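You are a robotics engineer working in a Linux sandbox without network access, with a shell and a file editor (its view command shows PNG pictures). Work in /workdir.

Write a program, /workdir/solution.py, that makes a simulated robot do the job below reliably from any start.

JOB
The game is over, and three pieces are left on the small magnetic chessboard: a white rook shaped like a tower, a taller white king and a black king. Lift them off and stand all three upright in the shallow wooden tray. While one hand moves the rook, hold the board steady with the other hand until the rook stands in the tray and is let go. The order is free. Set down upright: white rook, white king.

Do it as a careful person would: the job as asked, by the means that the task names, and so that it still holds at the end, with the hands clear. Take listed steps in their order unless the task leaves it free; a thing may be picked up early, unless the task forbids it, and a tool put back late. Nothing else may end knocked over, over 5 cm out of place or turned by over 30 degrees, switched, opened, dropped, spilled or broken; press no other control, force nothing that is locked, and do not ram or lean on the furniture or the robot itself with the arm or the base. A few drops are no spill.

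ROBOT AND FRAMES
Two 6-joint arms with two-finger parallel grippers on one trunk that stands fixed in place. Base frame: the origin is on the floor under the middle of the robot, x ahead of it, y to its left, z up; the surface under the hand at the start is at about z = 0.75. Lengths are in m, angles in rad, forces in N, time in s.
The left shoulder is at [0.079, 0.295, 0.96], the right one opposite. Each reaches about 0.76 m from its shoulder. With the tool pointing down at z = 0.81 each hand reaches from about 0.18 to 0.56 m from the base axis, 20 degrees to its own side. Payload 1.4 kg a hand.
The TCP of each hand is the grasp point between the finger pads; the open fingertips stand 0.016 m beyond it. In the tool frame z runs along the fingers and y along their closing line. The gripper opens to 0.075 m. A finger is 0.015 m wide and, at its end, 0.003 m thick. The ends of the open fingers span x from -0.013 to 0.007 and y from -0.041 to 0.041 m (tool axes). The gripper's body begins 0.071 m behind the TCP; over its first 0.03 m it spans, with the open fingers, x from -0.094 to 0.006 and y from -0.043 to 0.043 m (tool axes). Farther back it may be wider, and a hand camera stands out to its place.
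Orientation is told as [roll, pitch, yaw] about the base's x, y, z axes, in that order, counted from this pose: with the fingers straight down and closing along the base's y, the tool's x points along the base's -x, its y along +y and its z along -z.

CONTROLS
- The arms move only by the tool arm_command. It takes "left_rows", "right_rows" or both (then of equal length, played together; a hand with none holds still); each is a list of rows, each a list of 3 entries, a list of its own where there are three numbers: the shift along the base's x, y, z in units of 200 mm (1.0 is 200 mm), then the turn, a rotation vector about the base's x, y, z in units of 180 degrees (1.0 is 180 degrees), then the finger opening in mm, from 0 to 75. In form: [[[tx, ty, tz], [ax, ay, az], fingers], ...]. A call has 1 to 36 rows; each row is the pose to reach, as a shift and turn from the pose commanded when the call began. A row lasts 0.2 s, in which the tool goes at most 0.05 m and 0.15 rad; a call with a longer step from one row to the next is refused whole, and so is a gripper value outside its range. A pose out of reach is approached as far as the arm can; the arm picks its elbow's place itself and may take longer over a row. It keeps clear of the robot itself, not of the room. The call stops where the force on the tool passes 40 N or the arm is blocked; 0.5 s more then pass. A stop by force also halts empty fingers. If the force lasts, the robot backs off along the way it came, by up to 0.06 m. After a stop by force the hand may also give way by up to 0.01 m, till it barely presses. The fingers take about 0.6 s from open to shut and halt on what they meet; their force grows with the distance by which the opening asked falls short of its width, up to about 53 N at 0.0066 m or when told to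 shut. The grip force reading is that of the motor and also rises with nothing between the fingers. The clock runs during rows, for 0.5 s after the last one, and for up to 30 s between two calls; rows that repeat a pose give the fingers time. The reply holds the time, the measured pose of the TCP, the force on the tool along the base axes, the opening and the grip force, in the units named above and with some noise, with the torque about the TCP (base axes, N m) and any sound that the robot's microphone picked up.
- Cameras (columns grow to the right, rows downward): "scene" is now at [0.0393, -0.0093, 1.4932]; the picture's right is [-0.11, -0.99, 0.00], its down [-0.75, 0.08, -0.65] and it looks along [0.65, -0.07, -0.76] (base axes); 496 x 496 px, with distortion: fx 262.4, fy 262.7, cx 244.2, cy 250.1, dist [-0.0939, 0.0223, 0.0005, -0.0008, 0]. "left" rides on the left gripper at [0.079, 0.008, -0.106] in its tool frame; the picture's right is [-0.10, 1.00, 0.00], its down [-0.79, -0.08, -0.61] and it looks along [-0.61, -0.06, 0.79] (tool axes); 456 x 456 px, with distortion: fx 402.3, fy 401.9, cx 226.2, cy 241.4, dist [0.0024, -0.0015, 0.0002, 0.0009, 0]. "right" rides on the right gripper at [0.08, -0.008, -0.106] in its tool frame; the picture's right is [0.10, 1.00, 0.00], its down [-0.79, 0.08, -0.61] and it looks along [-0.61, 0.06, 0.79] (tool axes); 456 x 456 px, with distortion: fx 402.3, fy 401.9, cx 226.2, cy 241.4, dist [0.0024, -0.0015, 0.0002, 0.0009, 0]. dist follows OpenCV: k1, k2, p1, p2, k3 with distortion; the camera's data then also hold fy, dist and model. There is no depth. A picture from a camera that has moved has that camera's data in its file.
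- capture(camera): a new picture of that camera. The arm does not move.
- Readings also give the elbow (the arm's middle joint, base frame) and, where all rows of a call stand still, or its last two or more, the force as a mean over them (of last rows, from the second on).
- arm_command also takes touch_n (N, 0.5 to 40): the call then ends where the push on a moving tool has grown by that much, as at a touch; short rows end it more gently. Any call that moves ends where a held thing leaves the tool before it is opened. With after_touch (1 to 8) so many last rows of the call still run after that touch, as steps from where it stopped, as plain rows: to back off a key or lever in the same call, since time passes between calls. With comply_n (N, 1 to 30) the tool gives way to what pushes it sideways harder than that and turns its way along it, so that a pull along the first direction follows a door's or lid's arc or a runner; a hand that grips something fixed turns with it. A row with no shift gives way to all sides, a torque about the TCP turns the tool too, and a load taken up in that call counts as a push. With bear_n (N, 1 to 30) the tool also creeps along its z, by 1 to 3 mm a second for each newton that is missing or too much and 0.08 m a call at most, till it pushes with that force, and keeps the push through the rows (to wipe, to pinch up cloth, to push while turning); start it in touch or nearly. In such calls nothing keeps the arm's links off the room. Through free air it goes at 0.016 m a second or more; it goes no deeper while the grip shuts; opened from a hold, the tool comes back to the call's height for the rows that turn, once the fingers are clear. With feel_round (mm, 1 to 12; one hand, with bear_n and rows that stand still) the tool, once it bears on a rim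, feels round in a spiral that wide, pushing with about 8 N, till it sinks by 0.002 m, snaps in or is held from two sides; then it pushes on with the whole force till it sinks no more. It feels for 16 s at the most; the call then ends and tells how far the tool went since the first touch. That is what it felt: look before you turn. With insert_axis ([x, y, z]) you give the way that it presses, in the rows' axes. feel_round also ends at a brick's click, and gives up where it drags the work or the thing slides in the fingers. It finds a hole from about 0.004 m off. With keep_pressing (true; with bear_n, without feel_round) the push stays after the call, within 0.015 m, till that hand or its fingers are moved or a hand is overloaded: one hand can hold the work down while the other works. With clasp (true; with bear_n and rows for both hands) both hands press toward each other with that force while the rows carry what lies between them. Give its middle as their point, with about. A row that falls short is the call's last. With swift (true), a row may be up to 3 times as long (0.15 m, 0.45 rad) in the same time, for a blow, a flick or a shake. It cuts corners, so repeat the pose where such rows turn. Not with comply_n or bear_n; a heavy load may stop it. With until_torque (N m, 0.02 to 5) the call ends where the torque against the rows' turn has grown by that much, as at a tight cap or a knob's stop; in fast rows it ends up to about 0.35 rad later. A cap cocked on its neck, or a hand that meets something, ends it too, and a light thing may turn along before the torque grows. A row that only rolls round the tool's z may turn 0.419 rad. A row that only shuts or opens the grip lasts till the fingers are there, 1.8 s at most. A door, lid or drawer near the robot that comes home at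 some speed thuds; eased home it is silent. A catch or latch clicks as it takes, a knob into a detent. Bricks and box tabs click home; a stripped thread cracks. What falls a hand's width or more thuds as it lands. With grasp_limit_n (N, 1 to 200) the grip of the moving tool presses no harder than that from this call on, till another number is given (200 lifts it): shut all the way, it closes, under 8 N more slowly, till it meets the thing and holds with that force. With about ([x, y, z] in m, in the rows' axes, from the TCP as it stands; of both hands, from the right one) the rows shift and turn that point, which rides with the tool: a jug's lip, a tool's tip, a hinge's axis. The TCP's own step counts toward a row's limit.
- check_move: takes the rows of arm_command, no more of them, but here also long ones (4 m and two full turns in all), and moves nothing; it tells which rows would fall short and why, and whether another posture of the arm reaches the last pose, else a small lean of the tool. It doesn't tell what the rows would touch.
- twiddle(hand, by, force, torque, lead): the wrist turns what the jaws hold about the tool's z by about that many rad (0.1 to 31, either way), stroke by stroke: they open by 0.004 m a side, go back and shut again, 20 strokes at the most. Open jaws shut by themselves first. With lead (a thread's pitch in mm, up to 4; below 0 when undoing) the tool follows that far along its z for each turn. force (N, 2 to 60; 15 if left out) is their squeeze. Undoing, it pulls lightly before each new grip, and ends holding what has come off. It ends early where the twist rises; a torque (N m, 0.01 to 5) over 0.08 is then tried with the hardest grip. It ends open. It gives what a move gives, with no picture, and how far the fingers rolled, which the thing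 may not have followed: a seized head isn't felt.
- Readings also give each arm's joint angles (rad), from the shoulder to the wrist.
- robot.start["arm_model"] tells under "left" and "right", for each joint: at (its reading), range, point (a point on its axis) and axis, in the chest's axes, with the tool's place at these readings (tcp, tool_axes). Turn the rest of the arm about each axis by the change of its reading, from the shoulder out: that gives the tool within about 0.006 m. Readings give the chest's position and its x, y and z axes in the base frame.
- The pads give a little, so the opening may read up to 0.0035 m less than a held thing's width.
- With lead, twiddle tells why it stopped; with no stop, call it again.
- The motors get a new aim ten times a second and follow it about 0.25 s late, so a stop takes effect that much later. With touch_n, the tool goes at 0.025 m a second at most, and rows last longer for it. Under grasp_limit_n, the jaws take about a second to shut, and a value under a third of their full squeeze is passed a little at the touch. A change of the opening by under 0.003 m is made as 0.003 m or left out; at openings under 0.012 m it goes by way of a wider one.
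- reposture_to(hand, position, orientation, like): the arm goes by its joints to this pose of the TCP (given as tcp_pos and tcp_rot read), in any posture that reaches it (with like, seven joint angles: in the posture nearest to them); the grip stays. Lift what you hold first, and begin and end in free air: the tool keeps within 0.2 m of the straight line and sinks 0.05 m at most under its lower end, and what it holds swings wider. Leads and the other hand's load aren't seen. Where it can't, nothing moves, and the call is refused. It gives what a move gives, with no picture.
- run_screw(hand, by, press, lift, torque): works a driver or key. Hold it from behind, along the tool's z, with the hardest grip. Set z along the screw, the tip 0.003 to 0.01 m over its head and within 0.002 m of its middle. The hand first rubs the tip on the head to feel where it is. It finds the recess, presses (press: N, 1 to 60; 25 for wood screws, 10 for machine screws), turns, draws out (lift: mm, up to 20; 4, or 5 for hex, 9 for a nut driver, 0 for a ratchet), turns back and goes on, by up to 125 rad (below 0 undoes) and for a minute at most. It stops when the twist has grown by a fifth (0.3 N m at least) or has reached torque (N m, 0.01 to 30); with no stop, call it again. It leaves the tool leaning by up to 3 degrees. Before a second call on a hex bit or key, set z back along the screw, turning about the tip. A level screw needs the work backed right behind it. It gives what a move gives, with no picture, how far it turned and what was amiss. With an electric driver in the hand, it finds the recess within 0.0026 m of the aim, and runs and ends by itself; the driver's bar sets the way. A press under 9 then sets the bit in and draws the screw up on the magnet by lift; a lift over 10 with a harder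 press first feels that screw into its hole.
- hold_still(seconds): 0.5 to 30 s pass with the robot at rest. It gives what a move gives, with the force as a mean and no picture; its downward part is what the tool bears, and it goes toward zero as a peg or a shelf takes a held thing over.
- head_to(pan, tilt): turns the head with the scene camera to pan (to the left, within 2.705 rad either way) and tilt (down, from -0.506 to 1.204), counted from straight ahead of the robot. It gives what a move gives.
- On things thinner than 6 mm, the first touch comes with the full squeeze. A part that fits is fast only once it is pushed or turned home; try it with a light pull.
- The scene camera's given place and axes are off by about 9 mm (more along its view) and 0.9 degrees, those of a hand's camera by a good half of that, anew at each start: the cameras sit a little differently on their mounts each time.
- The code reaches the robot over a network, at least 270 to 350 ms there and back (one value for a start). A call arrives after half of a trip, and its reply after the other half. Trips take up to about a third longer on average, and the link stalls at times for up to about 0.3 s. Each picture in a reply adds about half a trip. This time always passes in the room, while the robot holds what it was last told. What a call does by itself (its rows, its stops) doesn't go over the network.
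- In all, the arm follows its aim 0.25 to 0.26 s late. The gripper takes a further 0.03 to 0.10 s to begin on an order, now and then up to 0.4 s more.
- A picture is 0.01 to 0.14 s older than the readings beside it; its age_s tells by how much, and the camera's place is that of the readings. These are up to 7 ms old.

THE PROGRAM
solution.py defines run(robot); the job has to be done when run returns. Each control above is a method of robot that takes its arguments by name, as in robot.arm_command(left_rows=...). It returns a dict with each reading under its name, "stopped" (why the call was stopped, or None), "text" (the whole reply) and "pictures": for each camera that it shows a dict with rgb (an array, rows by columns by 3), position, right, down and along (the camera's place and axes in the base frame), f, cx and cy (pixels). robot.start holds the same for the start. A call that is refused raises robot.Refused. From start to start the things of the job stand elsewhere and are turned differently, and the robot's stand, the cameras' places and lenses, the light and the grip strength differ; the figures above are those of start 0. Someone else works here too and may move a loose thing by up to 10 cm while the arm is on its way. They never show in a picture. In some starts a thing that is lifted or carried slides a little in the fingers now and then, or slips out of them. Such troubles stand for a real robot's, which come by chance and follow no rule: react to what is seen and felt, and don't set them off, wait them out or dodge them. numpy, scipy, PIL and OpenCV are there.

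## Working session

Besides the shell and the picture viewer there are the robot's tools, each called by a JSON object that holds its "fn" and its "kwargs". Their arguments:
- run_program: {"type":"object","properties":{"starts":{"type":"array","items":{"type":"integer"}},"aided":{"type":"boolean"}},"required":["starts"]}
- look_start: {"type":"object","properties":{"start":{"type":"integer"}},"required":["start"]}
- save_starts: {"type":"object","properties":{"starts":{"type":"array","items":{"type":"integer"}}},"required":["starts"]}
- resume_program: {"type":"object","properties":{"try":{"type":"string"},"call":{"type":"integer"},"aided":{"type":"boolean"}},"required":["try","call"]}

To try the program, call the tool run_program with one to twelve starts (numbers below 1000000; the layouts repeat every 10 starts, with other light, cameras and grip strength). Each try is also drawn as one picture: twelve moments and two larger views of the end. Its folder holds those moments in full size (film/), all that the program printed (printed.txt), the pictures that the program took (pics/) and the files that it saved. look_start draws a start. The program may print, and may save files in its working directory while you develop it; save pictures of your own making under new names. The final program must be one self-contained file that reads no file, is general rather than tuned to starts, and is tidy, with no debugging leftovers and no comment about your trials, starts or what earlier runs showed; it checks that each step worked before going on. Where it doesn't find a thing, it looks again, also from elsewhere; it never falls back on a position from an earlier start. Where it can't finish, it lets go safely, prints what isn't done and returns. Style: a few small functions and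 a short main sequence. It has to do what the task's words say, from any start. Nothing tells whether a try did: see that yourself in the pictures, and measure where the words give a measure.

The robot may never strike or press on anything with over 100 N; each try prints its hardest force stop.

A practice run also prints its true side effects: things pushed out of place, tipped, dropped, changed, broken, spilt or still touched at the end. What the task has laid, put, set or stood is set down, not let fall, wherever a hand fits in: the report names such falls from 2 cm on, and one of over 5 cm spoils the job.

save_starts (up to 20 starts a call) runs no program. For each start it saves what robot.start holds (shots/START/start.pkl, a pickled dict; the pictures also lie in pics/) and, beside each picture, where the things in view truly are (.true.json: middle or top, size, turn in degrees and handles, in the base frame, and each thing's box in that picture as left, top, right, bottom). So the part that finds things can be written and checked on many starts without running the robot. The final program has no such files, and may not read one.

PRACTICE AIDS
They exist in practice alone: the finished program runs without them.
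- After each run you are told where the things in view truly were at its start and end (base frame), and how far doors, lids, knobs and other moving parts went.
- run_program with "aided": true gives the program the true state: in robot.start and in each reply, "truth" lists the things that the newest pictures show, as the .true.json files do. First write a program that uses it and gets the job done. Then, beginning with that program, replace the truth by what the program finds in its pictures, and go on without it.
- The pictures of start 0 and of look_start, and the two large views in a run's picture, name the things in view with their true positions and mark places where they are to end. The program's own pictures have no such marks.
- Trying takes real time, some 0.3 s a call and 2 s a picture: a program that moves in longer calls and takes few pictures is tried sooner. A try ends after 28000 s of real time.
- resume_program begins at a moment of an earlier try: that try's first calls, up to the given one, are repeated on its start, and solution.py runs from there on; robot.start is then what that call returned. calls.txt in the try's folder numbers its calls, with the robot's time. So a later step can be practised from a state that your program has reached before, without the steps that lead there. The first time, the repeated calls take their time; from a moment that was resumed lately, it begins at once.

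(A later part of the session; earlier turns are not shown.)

View /tmp/a.png

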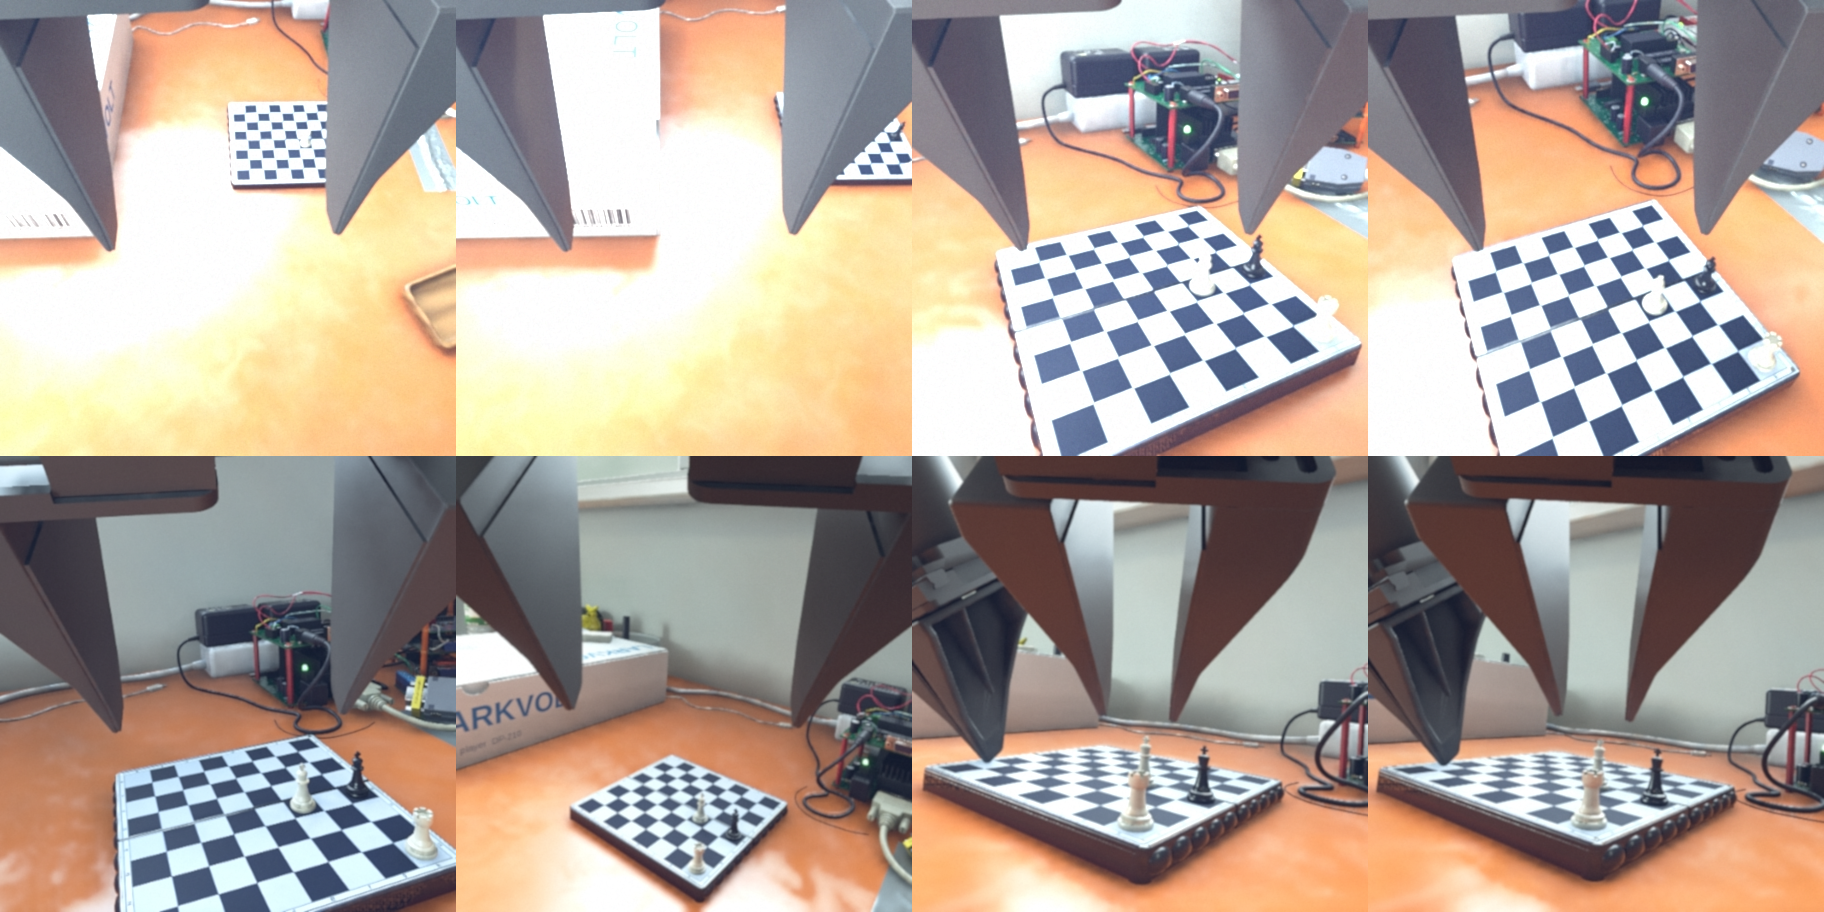

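```bash
cd /workdir; wc -l dev/v9.py; sed -n 1,520p dev/v9.py
```

```text
1007 dev/v9.py
"""Lift the three chess pieces off the magnetic board and stand them upright in the wooden tray.

The scene camera finds board and tray roughly. The hand cameras measure them closely, which also tells
each hand its true height and tilt. Poses are 4 x 4 matrices; lengths are in m, angles in rad.
"""
import cv2
import numpy as np
from numpy.linalg import inv, norm
from scipy.ndimage import map_coordinates
from scipy.optimize import least_squares
from scipy.spatial.transform import Rotation
import pickle, builtins, traceback  #D
DEBUG, MOVES, TRUE = [], [], {}  #D
def log(*a, **k):  #D
    with open('log.txt', 'a') as f: builtins.print(*a, **k, file=f)  #D
mm = lambda v: (np.asarray(v) * 1000).round(1)  #D

# The things of the job. A piece's profile lists its radius against height.
TABLE_Z = 0.75
SURFACE = {"board": 0.011, "tray": 0.004}
SQUARE, BOARD_HALF = 0.0155, 0.067
TRAY_HALF, TRAY_CORNER = np.array([0.0545, 0.032]), 0.009
ROOK = [(0, 5.9), (2, 5.9), (3, 5), (4, 4.6), (5, 3.6), (8, 3), (12.5, 2.5), (13.5, 3.4), (18, 3.7)]
KING = [(0, 6.1), (2, 6.1), (3, 5), (4, 4.7), (5, 3.6), (8, 2.7), (13.5, 2), (14.5, 3.2), (15.2, 2.1), (19, 2.6),
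        (19.8, 1), (23.5, 1)]
PROFILES = {name: np.array(shape) / 1000 for name, shape in
            (("white rook", ROOK), ("black king", KING), ("white king", KING))}

# How the tray's wall looks in any light: on its near or far side, the picture gets brighter or redder from one
# spot to another. Spots are given in mm outward from the wall's outer face and up from the tray's floor.
TRAY_STEPS = [("near", "bright", (0, 6.5), (-1.7, 9.5)), ("near", "bright", (-4, 11.5), (-2, 9.5)),
              ("near", "bright", (0, -2.5), (3, -4)), ("near", "red", (-2.5, 10), (0, 7)),
              ("far", "bright", (-3.5, 6.5), (-1.5, 9.5)), ("far", "bright", (-3.5, 7.5), (-2.2, 9.4)),
              ("far", "red", (-3.5, 8), (0.4, 10.9))]

# The robot. FINGER lists cross sections (z, back x, inner y, outer y); PLAY is the angle that joint friction swallows.
TIP = np.array([0.006, 0, 0.016])
FINGER = [(0.016, -0.005, 0.0005, 0.003), (0.004, -0.015, 0.0008, 0.005), (-0.011, -0.024, 0.001, 0.0072),
          (-0.053, -0.05, 0.003, 0.024), (-0.07, -0.06, 0.003, 0.024)]
PLAY = np.array([3.5, 15.5, 9, 9.5, 4.5, 5.5]) / 1000
STIFFNESS = np.array([80, 80, 80, 40, 10, 10])

LIFT = 0.03
ROW_END = 0.028
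TURNS = np.array([0, -0.3, 0.3, -0.6, 0.6])
UP = np.array([0, 0, 1.0])


class Trouble(Exception):
    """A step did not work."""


# ---------------------------------------------------------------- geometry

def frame(shift=(0, 0, 0), turn=(0, 0, 0)):
    T = np.eye(4)
    T[:3, :3] = cv2.Rodrigues(np.array(turn, float))[0]
    T[:3, 3] = shift
    return T


def apply(T, points):
    return np.asarray(points) @ T[:3, :3].T + T[:3, 3]


def between(A, B):
    """The shift and the turn that lead from pose A to pose B."""
    return np.r_[B[:3, 3] - A[:3, 3], Rotation.from_matrix(B[:3, :3] @ A[:3, :3].T).as_rotvec()]


def moved(T, shift, turn=(0, 0, 0)):
    out = frame(turn=turn) @ T
    out[:3, 3] = T[:3, 3] + shift
    return out


def tool_pose(point, yaw, tilt, lean=0.0, at=TIP):
    """The tool's pose with its spot `at` on point and its fingers tilted from straight down toward yaw."""
    T = frame(turn=yaw * UP) @ frame(turn=(lean, 0, 0)) @ frame(turn=(0, np.pi - tilt, 0))
    T[:3, 3] = point - T[:3, :3] @ at
    return T


def heading(vector):
    return np.arctan2(vector[1], vector[0])


def toward(yaw):
    return np.array([np.cos(yaw), np.sin(yaw), 0])


def unit(vectors):
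    return vectors / norm(vectors, axis=-1, keepdims=True)


def grid(centre, half, step):
    d = np.arange(-half, half + step / 2, step)
    return np.asarray(centre) + np.stack(np.meshgrid(d, d, 0, indexing="ij"), -1).reshape(-1, 3)


def ramp(x, low, high):
    return np.clip((x - low) / (high - low), 0, 1)


def best_of(options):
    """The option with the highest score, which is its first entry."""
    return max(options, key=lambda option: option[0])


# ---------------------------------------------------------------- pictures

class View:
    """An undistorted picture. A pose handed to its methods leads from a thing's frame to the camera's."""

    def __init__(self, picture):
        f = picture["f"]
        self.K = np.array([[f, 0, picture["cx"]], [0, picture.get("fy", f), picture["cy"]], [0, 0, 1]])
        distortion = np.array(picture.get("dist", np.zeros(5)))
        self.rgb = cv2.undistort(np.ascontiguousarray(picture["rgb"]), self.K, distortion).astype(np.float32)
        self.grey = self.rgb.mean(2)
        axes = np.column_stack([picture["right"], picture["down"], picture["along"]])
        self.pose = frame(picture["position"], Rotation.from_matrix(axes).as_rotvec())
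        self.hidden = np.zeros(self.grey.shape, bool)

    def pixels(self, pose, points):
        h = apply(pose, points) @ self.K.T
        return h[..., :2] / np.maximum(h[..., 2:], 1e-3)

    def sample(self, image, pose, points):
        """The image's values at these points; nan outside the picture and behind the fingers."""
        if image.ndim == 3:
            return np.stack([self.sample(image[..., c], pose, points) for c in range(3)], -1)
        uv = self.pixels(pose, points)
        return map_coordinates(np.where(self.hidden, np.nan, image), [uv[..., 1], uv[..., 0]], order=1, cval=np.nan)

    def on_plane(self, pose):
        """Where each pixel's ray meets the xy plane of this pose."""
        v, u = np.indices(self.grey.shape)
        h = np.dstack([u, v, np.ones_like(u)]) @ inv(self.K @ pose[:3, [0, 1, 3]]).T
        return h[..., :2] / np.maximum(h[..., 2:], 1e-6)


def blur(image, sigma):
    return cv2.GaussianBlur(image, (0, 0), sigma)


def match_from_above(view, height, features, patterns):
    """How well patterns match features of the table seen from above, and at which pose in the base frame."""
    x, y = np.mgrid[0.18:0.92:0.002, -0.5:0.5:0.002]
    points = np.dstack([x, y, np.full_like(x, TABLE_Z + height)])
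    uv = view.pixels(inv(view.pose), points).astype(np.float32)
    images = np.float32(features(cv2.remap(view.rgb, uv, None, cv2.INTER_CUBIC).clip(0, 255)))
    window, options = grid((0, 0, 0), 0.09, 0.002).reshape(91, 91, 3), []
    for yaw in np.radians(np.arange(-90, 90, 2)):
        x, y, _ = np.moveaxis(apply(frame(turn=-yaw * UP), window), 2, 0)
        score = np.mean([cv2.filter2D(image, -1, pattern, borderType=cv2.BORDER_CONSTANT)
                         for image, pattern in zip(images, patterns(x, y))], axis=0)
        k = np.unravel_index(score.argmax(), score.shape)
        options.append((score[k], frame(points[k], yaw * UP)))
    return best_of(options)


# ---------------------------------------------------------------- seeing the fingers

def finger_corners(opening):
    return np.array([[[(x, side * (opening / 2 + y), z) for x in (TIP[0], back) for y in (inner, outer)]
                      for z, back, inner, outer in FINGER] for side in (-1, 1)])


def finger_mask(view, tool, opening):
    mask = np.zeros(view.grey.shape, np.uint8)
    for finger in np.round(16 * view.pixels(tool, finger_corners(opening))).astype(np.int32):
        for section in zip(finger, finger[1:]):
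            cv2.fillConvexPoly(mask, cv2.convexHull(np.vstack(section)), 255, cv2.LINE_AA, 4)
    return mask


def locate_fingers(views, tool, opening):
    """The tool's true pose before its camera, from the tips: they alone stay dark in all of the views."""
    view, red = views[0], np.max([v.rgb[..., 0] for v in views], axis=0)
    tips = np.array([TIP + (0, side * (opening / 2 + 0.0017), 0) for side in (-1, 1)])
    for reach in (65, 6):
        shape = blur(255 - finger_mask(view, tool, opening).astype(np.float32), 0.8)
        seen, worst = view.pixels(tool, tips), 1
        for k, (u, v) in enumerate(np.round(seen).astype(int)):
            u0, v0 = max(u - 16 - reach, 0), v - 10 - reach
            match = cv2.matchTemplate(red[v0:v + 19 + reach, u0:u + 17 + reach], shape[v - 10:v + 19, u - 16:u + 17],
                                      cv2.TM_CCOEFF_NORMED)
            _, best, _, peak = cv2.minMaxLoc(cv2.resize(match, None, fx=5, fy=5, interpolation=cv2.INTER_CUBIC))
            seen[k] += (np.array(peak) - 2) / 5 + (u0 - u + 16, v0 - v + 10)
            worst = min(worst, best)
        fit = least_squares(lambda x: (view.pixels(tool, tips + x) - seen).ravel(), np.zeros(3), x_scale=1e-3)
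        tool = tool @ frame(fit.x)
    log('tips', round(worst, 3), fit.fun.round(1))  #D
    return tool if worst > 0.85 and abs(fit.fun).max() < 4 else None


# ---------------------------------------------------------------- seeing the board

def squares(count):
    """The centres of count x count squares, and their colours (1 light, -1 dark)."""
    rank, file = np.indices((count, count))
    return np.dstack([rank - (count - 1) / 2, file - (count - 1) / 2, 0 * rank]) * SQUARE, 1 - 2 * ((rank + file) % 2)


def find_board(view):
    def contrast(rgb):
        return [np.tanh((rgb[..., 2] - blur(rgb[..., 2], 6)) / 15)]

    def checker(x, y):
        wave = np.sin(np.pi * x / SQUARE) * np.sin(np.pi * y / SQUARE) * (np.maximum(abs(x), abs(y)) < 4 * SQUARE)
        return [wave / abs(wave).sum()]

    return match_from_above(view, SURFACE["board"], contrast, checker)


def align_board(view, board):
    """Swing a rough pose about the camera till its squares fall on light and dark ones."""
    centres, light = squares(8)
    image = blur(view.grey, 1.0)
    shifts = np.mgrid[-75:76:3, -75:76:3].reshape(2, -1).T
    options = []
    for yaw in np.radians([-8, -4, 0, 4, 8]):
        for pitch in np.radians([-4, 0, 4]):
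            trial = moved(board @ frame(turn=yaw * UP), 0, (pitch, 0, 0))
            uv = np.round(view.pixels(trial, centres)).astype(int) + shifts[:, None, None]
            g = image[uv[..., 1].clip(0, len(image) - 1), uv[..., 0].clip(0, len(image.T) - 1)] * light
            score = sum(np.tanh(pair / 50).sum((1, 2)) for pair in (g[:, 1:] + g[:, :-1], g[:, :, 1:] + g[:, :, :-1]))
            options.append((score.max(), trial, shifts[score.argmax()]))
    _, board, shift = best_of(options)
    ray = inv(view.K) @ np.r_[view.pixels(board, (0, 0, 0)) + shift, 1]
    return frame(turn=Rotation.align_vectors([ray], [board[:3, 3]])[0].as_rotvec()) @ board


def recount_squares(view, board):
    """Shift a pose by whole squares till the chequered area ends where the board's does."""
    centres, light = squares(14)
    colour = view.sample(np.log(view.rgb + 15), board, centres[:, :, None] + grid((0, 0, 0), SQUARE / 4, SQUARE / 4))
    pale, dark = (np.nanmedian(colour[3:11, 3:11][light[3:11, 3:11] == sign], axis=(0, 1)) for sign in (1, -1))
    off = colour - np.where(light[..., None, None] > 0, pale, dark)
    alike = (abs(off.mean(3)) < 0.4 * (pale - dark).mean()) & (abs(off[..., 0] - off[..., 2]) < 0.25)
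    votes = np.where(np.isfinite(off[..., 0]), alike - 0.6, 0).mean(2)
    _, i, j = max((votes[i:i + 8, j:j + 8].sum(), i, j) for i in range(7) for j in range(i % 2, 7, 2))
    if (i, j) != (3, 3): log('[recount]', i - 3, j - 3, end='')  #D
    return board @ frame(((i - 3) * SQUARE, (j - 3) * SQUARE, 0))


def fit_squares(view, board):
    """Refine a pose by the edges between the squares. Returns it, and the share of the edges in view that it meets."""
    centres, light = squares(8)
    points = np.r_[(centres[1:] + centres[:-1]).reshape(-1, 3), (centres[:, 1:] + centres[:, :-1]).reshape(-1, 3)] / 2
    axes = np.repeat([(SQUARE, 0, 0), (0, SQUARE, 0)], 56, axis=0)
    across, along = 0.4 * axes * np.r_[light[1:].ravel(), light[:, 1:].ravel()][:, None], axes[::-1] / 4
    t, s = np.linspace(-1, 1, 21), np.linspace(-1, 1, 5)
    patches = points[:, None, None] + t[:, None, None] * across[:, None, None] + s[:, None] * along[:, None, None]
    for slack in (1.6, 1, 0.5, 0.3, 0.3):
        slope = np.diff(view.sample(view.grey, board, patches).mean(2))
        rise = slope.sum(1)
        clean = (rise > 20) & (abs(slope).sum(1) < 1.35 * rise)
        if clean.sum() < 25:
            return board, 0
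        weight = slope[clean].clip(0) ** 2
        offset = weight @ (t[1:] + t[:-1]) / 2 / weight.sum(1)
        seen = view.pixels(board, points[clean] + offset[:, None] * across[clean])

        def misfit(x):
            trial = board @ frame(x[:3] / 1000, x[3:] / 100)
            at = view.pixels(trial, points[clean])
            line, miss = unit(view.pixels(trial, points[clean] + along[clean]) - at), seen - at
            return line[:, 0] * miss[:, 1] - line[:, 1] * miss[:, 0]

        fit = least_squares(misfit, np.zeros(6), loss="cauchy", f_scale=slack)
        board = board @ frame(fit.x[:3] / 1000, fit.x[3:] / 100)
    return board, (abs(fit.fun) < 0.8).sum() / max(np.isfinite(rise).sum(), 50)


def locate_board(view, guess):
    for rough in (False, True):
        board = align_board(view, guess) if rough else guess
        for _ in range(3):
            fitted, share = fit_squares(view, board)
            log(f'[fit {share:.2f}]', end='')  #D
            if share < 0.25:
                break
            board = recount_squares(view, fitted)
            if np.allclose(board, fitted) and share > 0.5:
                return board
    return None


# ---------------------------------------------------------------- seeing the tray

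def find_tray(view):
    def wood_and_lines(rgb):
        """Wood is of a warm colour, yellower and darker than what lies around; the wall shows as a dark line."""
        colour, red = np.log(blur(rgb, 0.7) + 10), np.log(rgb[..., 0] + 10)
        change = colour - np.log(cv2.medianBlur(np.uint8(rgb), 91) + 10.0)
        warm = ramp(colour @ (1, -1, 0), 0, 0.04) * ramp(colour @ (1, 0, -1), 0, 0.1)
        wood = warm * ramp(change @ (-1, 1.7, -0.7), 0, 0.06) * ramp(-change[..., 0], -0.02, 0.06)
        return wood, np.tanh((blur(red, 4) - blur(red, 1)) / 0.05) / 2

    def floor_and_wall(x, y):
        out = np.maximum(abs(x) - TRAY_HALF[0], abs(y) - TRAY_HALF[1])
        bands = [(out > low) & (out < high) for low, high in ((-1, 0), (0.005, 0.02), (-0.004, 0.002), (0.004, 0.012))]
        floor, around, wall, beside = (band / band.sum() for band in bands)
        return floor - 1.6 * around, wall - beside

    score, wall = match_from_above(view, SURFACE["tray"] + 0.004, wood_and_lines, floor_and_wall)
    return score, moved(wall, -0.004 * UP)


def wall_steps(view, looks, tray, shifts, count):
    """How well each of TRAY_STEPS shows (-1 to 1) at count places round the tray, for each shift of its pose."""
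    ring = np.array([toward(yaw)[:2] for yaw in np.linspace(0, 2 * np.pi, count, endpoint=False)])
    ring *= TRAY_HALF / abs(ring).max(1, keepdims=True)
    core = ring.clip(TRAY_CORNER - TRAY_HALF, TRAY_HALF - TRAY_CORNER)
    out = unit(ring - core)
    sides = np.where(((inv(tray)[:2, 3] - ring) * out).sum(1) > 0, "near", "far")
    steps = []
    for side, look, *spots in TRAY_STEPS:
        points = (np.c_[core + (TRAY_CORNER + r) * out, np.full(count, z)][sides == side] for r, z in np.divide(spots, 1000))
        low, high = (view.sample(looks[look], tray, p + shifts[:, None]) for p in points)
        steps.append(np.tanh(high - low))
    return np.hstack(steps)


def locate_tray(view, guess):
    """Search near the guess, and also far round it in case the tray has been moved."""
    def search(tray, reach, step, turns, heights, sigma=0.8, count=64, unseen=0.55):
        colour = np.log(blur(view.rgb, sigma) + 8)
        overexposed = colour[..., 0] > np.log(255)
        looks = {"bright": colour @ (2.5, 2.5, 2.5), "red": np.where(overexposed, np.nan, colour @ (13, -15, 4))}
        ray = inv(tray)[:3, 3] / inv(tray)[2, 3]
        shifts = np.vstack([grid(height / 1000 * ray, reach, step) for height in heights])
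        strain = (apply(inv(guess) @ tray, shifts)[:, 2] / 0.035) ** 2
        options = []
        for turn in np.radians(turns):
            trial = tray @ frame(turn=turn * UP)
            steps = wall_steps(view, looks, trial, shifts, count)
            score = np.where(np.isnan(steps).mean(1) < 0.55, np.nan_to_num(steps, nan=unseen).mean(1) - strain, 0)
            options.append((score.max(), trial @ frame(shifts[score.argmax()])))
        return best_of(options)

    best, least = None, 0.57
    for tray in (guess, search(guess, 0.11, 0.003, range(-30, 31, 6), [0], sigma=2, count=32, unseen=0.15)[1]):
        tray = search(tray, 0.012, 0.002, range(-9, 10, 3), (-4, 0, 4))[1]
        score, tray = search(tray, 0.003, 0.001, range(-2, 3), range(-3, 4))
        score -= 0.07 * (norm(between(guess, tray)[:3]) > 0.02)
        log(f'[tray {score:.2f} {norm(between(guess, tray)[:3]) * 1000:.0f}]', end='')  #D
        if score > least:
            best, least = tray, score
            best[:3, 3] *= (1 + 2 * inv(guess)[2, 3] / inv(tray)[2, 3]) / 3  # the wall tells distance only roughly
    return best


# ---------------------------------------------------------------- seeing the pieces

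def silhouette(base, name, feet):
    """A piece standing at each of feet, as the camera sees it: points up its middle, sideways, and half widths."""
    rays = unit(feet + 0.01 * UP - inv(base)[:3, 3])
    sideways = unit(np.cross(rays, UP))
    dip = max(abs(rays.mean(0) @ UP), 0.1)
    z = np.linspace(0, PROFILES[name][-1, 0], 48)
    rise = z * np.sqrt(1 - dip ** 2)
    rows = np.arange(-0.005 * dip, rise[-1], 0.0008)[:, None]
    chords = np.interp(z, *PROFILES[name].T) ** 2 - ((rows - rise) / dip) ** 2
    widths = np.sqrt(chords.max(1, keepdims=True, initial=0))
    return feet[:, None] + rows * np.cross(sideways, rays)[:, None], sideways[:, None], widths


def piece_evidence(view, board):
    """For each colour, from -1 to 1: how much more each pixel looks like a piece than like what lies behind it."""
    centres, light = squares(8)
    rgb = blur(view.rgb, 0.6) + 5
    bright, yellow = np.log(rgb.mean(2)), np.log(rgb[..., 0] / rgb[..., 2])
    xy = view.on_plane(board)
    far = abs(xy).max(2)
    rank, file = np.moveaxis(np.clip(xy / SQUARE + 4, 0, 7.99).astype(int), 2, 0)

    def level(image, sign):
        values = view.sample(image, board, centres)
        known = (light == sign) & np.isfinite(values)
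        nearest = norm(centres[:, :, None] - centres[known], axis=3).argsort(2)[..., :7]
        return np.median(values[known][nearest], axis=2)[rank, file]

    shade = ramp((bright - level(bright, -1)) / (level(bright, 1) - level(bright, -1)), 0.35, 0.65)
    tint = yellow - level(yellow, 1)
    beyond = far > BOARD_HALF
    pale = np.where(far < 4 * SQUARE, light[rank, file] > 0, ~beyond)
    side = abs(view.on_plane(board @ frame(-SURFACE["board"] * UP))).max(2) < BOARD_HALF + 0.004
    on_light, on_dark = (cv2.dilate(np.uint8(mask), np.ones((3, 3))) > 0 for mask in (pale, np.where(beyond, side, ~pale)))
    white = np.select([beyond, on_light], [1.2, 0.5 + 1.5 * ramp(tint, 0.03, 0.11)], 2) * (1 - ramp(tint, 0.5, 0.7))
    black = np.select([on_dark, beyond], [1, 1.5], 2)
    return {"white": shade * white - 1, "black": (1 - shade) * black - 1}


def best_on_board(clues, name, feet):
    """Where among feet the piece's silhouette gathers most evidence, and how much (about 1 for a clear piece)."""
    for _ in range(2):
        score = 0
        for view, board, evidence in clues:
            middle, sideways, widths = silhouette(board, name, feet)
            for part in np.linspace(-0.86, 0.86, 7):
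                values = view.sample(evidence[name.split()[0]], board, middle + part * widths * sideways)
                score = score + np.nan_to_num(values) @ widths[:, 0] / (0.6 * len(clues))
        foot = feet[score.argmax()]
        feet = grid(foot, 0.002, 0.0004)
    return score.max(), foot


def find_pieces(sights, names):
    """The feet of these pieces in the board's frame, for the naming that explains the pictures best."""
    options = []
    for order in (names, names[::-1]):
        clues, found = [(*sight, piece_evidence(*sight)) for sight in sights], {}
        for name in order:
            _, foot = found[name] = best_on_board(clues, name, grid((0, 0, 0), 0.062, 0.002))
            for view, board, evidence in clues:  # what one piece explains does not count for the next
                middle, sideways, widths = silhouette(board, "white king", foot[None])
                flanks = np.vstack([middle + side * (widths + 0.001) * sideways for side in (-1, 1)])
                outline = np.int32(view.pixels(board, np.r_[flanks[0], flanks[1][::-1]]))
                for image in evidence.values():
                    cv2.fillPoly(image, [outline], 0)
        options.append(found)
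    found = max(options, key=lambda option: sum(score for score, _ in option.values()))
    log('pieces', {n: (round(float(s), 2), mm(p[:2]).tolist()) for n, (s, p) in found.items()}, [round(float(sum(s for s, _ in o.values())), 2) for o in options])  #D
    return {name: foot for name, (score, foot) in found.items() if score > (0.2 if "white" in name else 0.04)}


def best_outline(view, base, name, feet):
    """Where among feet both flanks of a standing piece show against a plain ground, and what share of them."""
    colour = np.log(blur(view.rgb, 0.6) + 15)
    colour += 2 * (colour - colour.mean(2, keepdims=True))
    middle, sideways, widths = silhouette(base, name, feet)
    flanks = []
    for side in (-sideways, sideways):
        inner, outer, beyond = (view.sample(colour, base, middle + (widths + d) * side) for d in (-8e-4, 8e-4, 24e-4))
        flanks.append(ramp(np.nan_to_num(norm(inner - outer, axis=2) - norm(outer - beyond, axis=2)), 0.03, 0.2))
    score = np.minimum(*flanks).mean(1)
    return score.max(), feet[score.argmax()]


# ---------------------------------------------------------------- the robot

class Cell:
    """The robot's latest readings and what is known of the things."""

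    def __init__(self, robot):
        self.robot, self.now = robot, robot.start
        self.hands = [Hand(self, "left"), Hand(self, "right")]
        self.things = {}  # board and tray, as the scene camera places them
        self.pieces = {}  # feet in the board's frame
        self.placed = {}  # feet in the tray's frame

    def act(self, control, **arguments):
        self.now = getattr(self.robot, control)(**arguments)
        if self.now["stopped"]:
            for hand in self.hands:  # a stop resets the aims of both arms
                hand.lead = np.zeros(6)
            raise Trouble(self.now["stopped"])

    def view(self, camera):
        reply = self.robot.capture(camera=camera)
        DEBUG.append(dict(camera=camera, picture=reply["pictures"][camera], now={k: v for k, v in self.now.items() if k not in ('pictures', 'truth', 'arm_model')}, truth=reply.get('truth')))  #D
        for t in reply.get('truth') or []:  #D
            if t['name'] in PROFILES or t['name'] in ('folding chessboard', 'wooden piece tray'):  #D
                new, old = np.r_[np.array(t['centre']) * 1000, t['yaw'], t['tilt']], TRUE.get(t['name'])  #D
                if old is None or abs(new - old)[[0, 1, 2, 4]].max() > 1.5:  #D
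                    log('   TRUTH', t['name'], new.round()); TRUE[t['name']] = new  #D
        return View(reply["pictures"][camera])


class Hand:
    """One arm and its camera. Its poses are its own best estimate, which the camera keeps level and at true height."""

    def __init__(self, cell, name):
        self.cell, self.name, self.side = cell, name, 1 if name == "left" else -1
        start = cell.robot.start
        model, chest = start["arm_model"][name], np.array(start["chest position"])
        self.joints = [k for k, axis in enumerate(model["axis"]) if norm(axis) > 0.5]
        self.zero, self.limits, points, axes = (np.array(model[key])[self.joints]
                                                for key in ("at", "range", "point", "axis"))
        self.points, self.axes = points + chest, unit(axes)
        self.flange = frame(model["tcp"] + chest, Rotation.from_matrix(np.transpose(model["tool_axes"])).as_rotvec())
        self.views = [View(start["pictures"][name])]  # pictures of the open fingers, till they are located
        self.mount = self.read_mount = inv(self.views[0].pose) @ self.read_pose()
        self.fix = np.eye(4)  # from the pose that is read to the true one
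        self.lead = np.zeros(6)  # how far the joints' aims lie ahead of them
        self.things = {}  # board and tray, as this hand places them
        self.held = None  # the held piece's foot in the tool's frame
        self.taken = None  # the tool's pose in the board's frame as it took that piece
        self.jaws, self.pressing = 75, False

    def read(self, what):
        return np.array(self.cell.now[f"{self.name}_{what}"])

    def angles(self):
        return self.read("joint angles")[self.joints]

    def read_pose(self):
        turn = Rotation.from_euler("xyz", self.read("tcp_rot")) * Rotation.from_euler("y", np.pi)
        return frame(self.read("tcp_pos"), turn.as_rotvec())

    def pose(self):
        return self.read_pose() @ self.fix

    def off(self, goal):
        return norm(between(self.pose(), goal) * [1, 1, 1, 0.04, 0.04, 0.04])

    def bearing(self, point):
        return heading(point - self.points[0])

    def forward(self, q):
        """The tool's pose and Jacobian at these joint angles."""
        T, hinges = np.eye(4), []
        for point, axis, turn in zip(self.points, self.axes, q - self.zero):
            hinges.append((apply(T, point), T[:3, :3] @ axis))
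            T = T @ frame(point, axis * turn) @ frame(-point)
        T = T @ self.flange
        points, axes = np.swapaxes(hinges, 0, 1)
```

```bash
cd /workdir; ls; ls -d tries/* 2>/dev/null | tail -30; ls dev | tr '\n' ' '
```

```text
dev
pics
runs
shots
solution.py
start0
common.py data.py fric.py inject.py kin.py mkdrag.py mont.py pnp.pkl probe.py scenedata.py scenes.pkl summ.py t1.py t10.py t11.py t12.py t13.py t14.py t15.py t16.py t17.py t18.py t19.py t2.py t20.py t21.py t22.py t23.py t24.py t25.py t26.py t27.py t28.py t29.py t3.py t30.py t31.py t32.py t33.py t34.py t35.py t36.py t37.py t38.py t39.py t4.py t40.py t41.py t42.py t43.py t44.py t45.py t46.py t47.py t48.py t49.py t5.py t50.py t51.py t52.py t53.py t54.py t55.py t56.py t57.py t58.py t6.py t7.py t8.py t9.py tray.py tray2.py tray3.py traydata.py trayfits.pkl trayfits0.pkl traygt.pkl v1.py v2.py v3.py v4.py v5.py v6.py v7.py v8.py v9.py vis.py 
```

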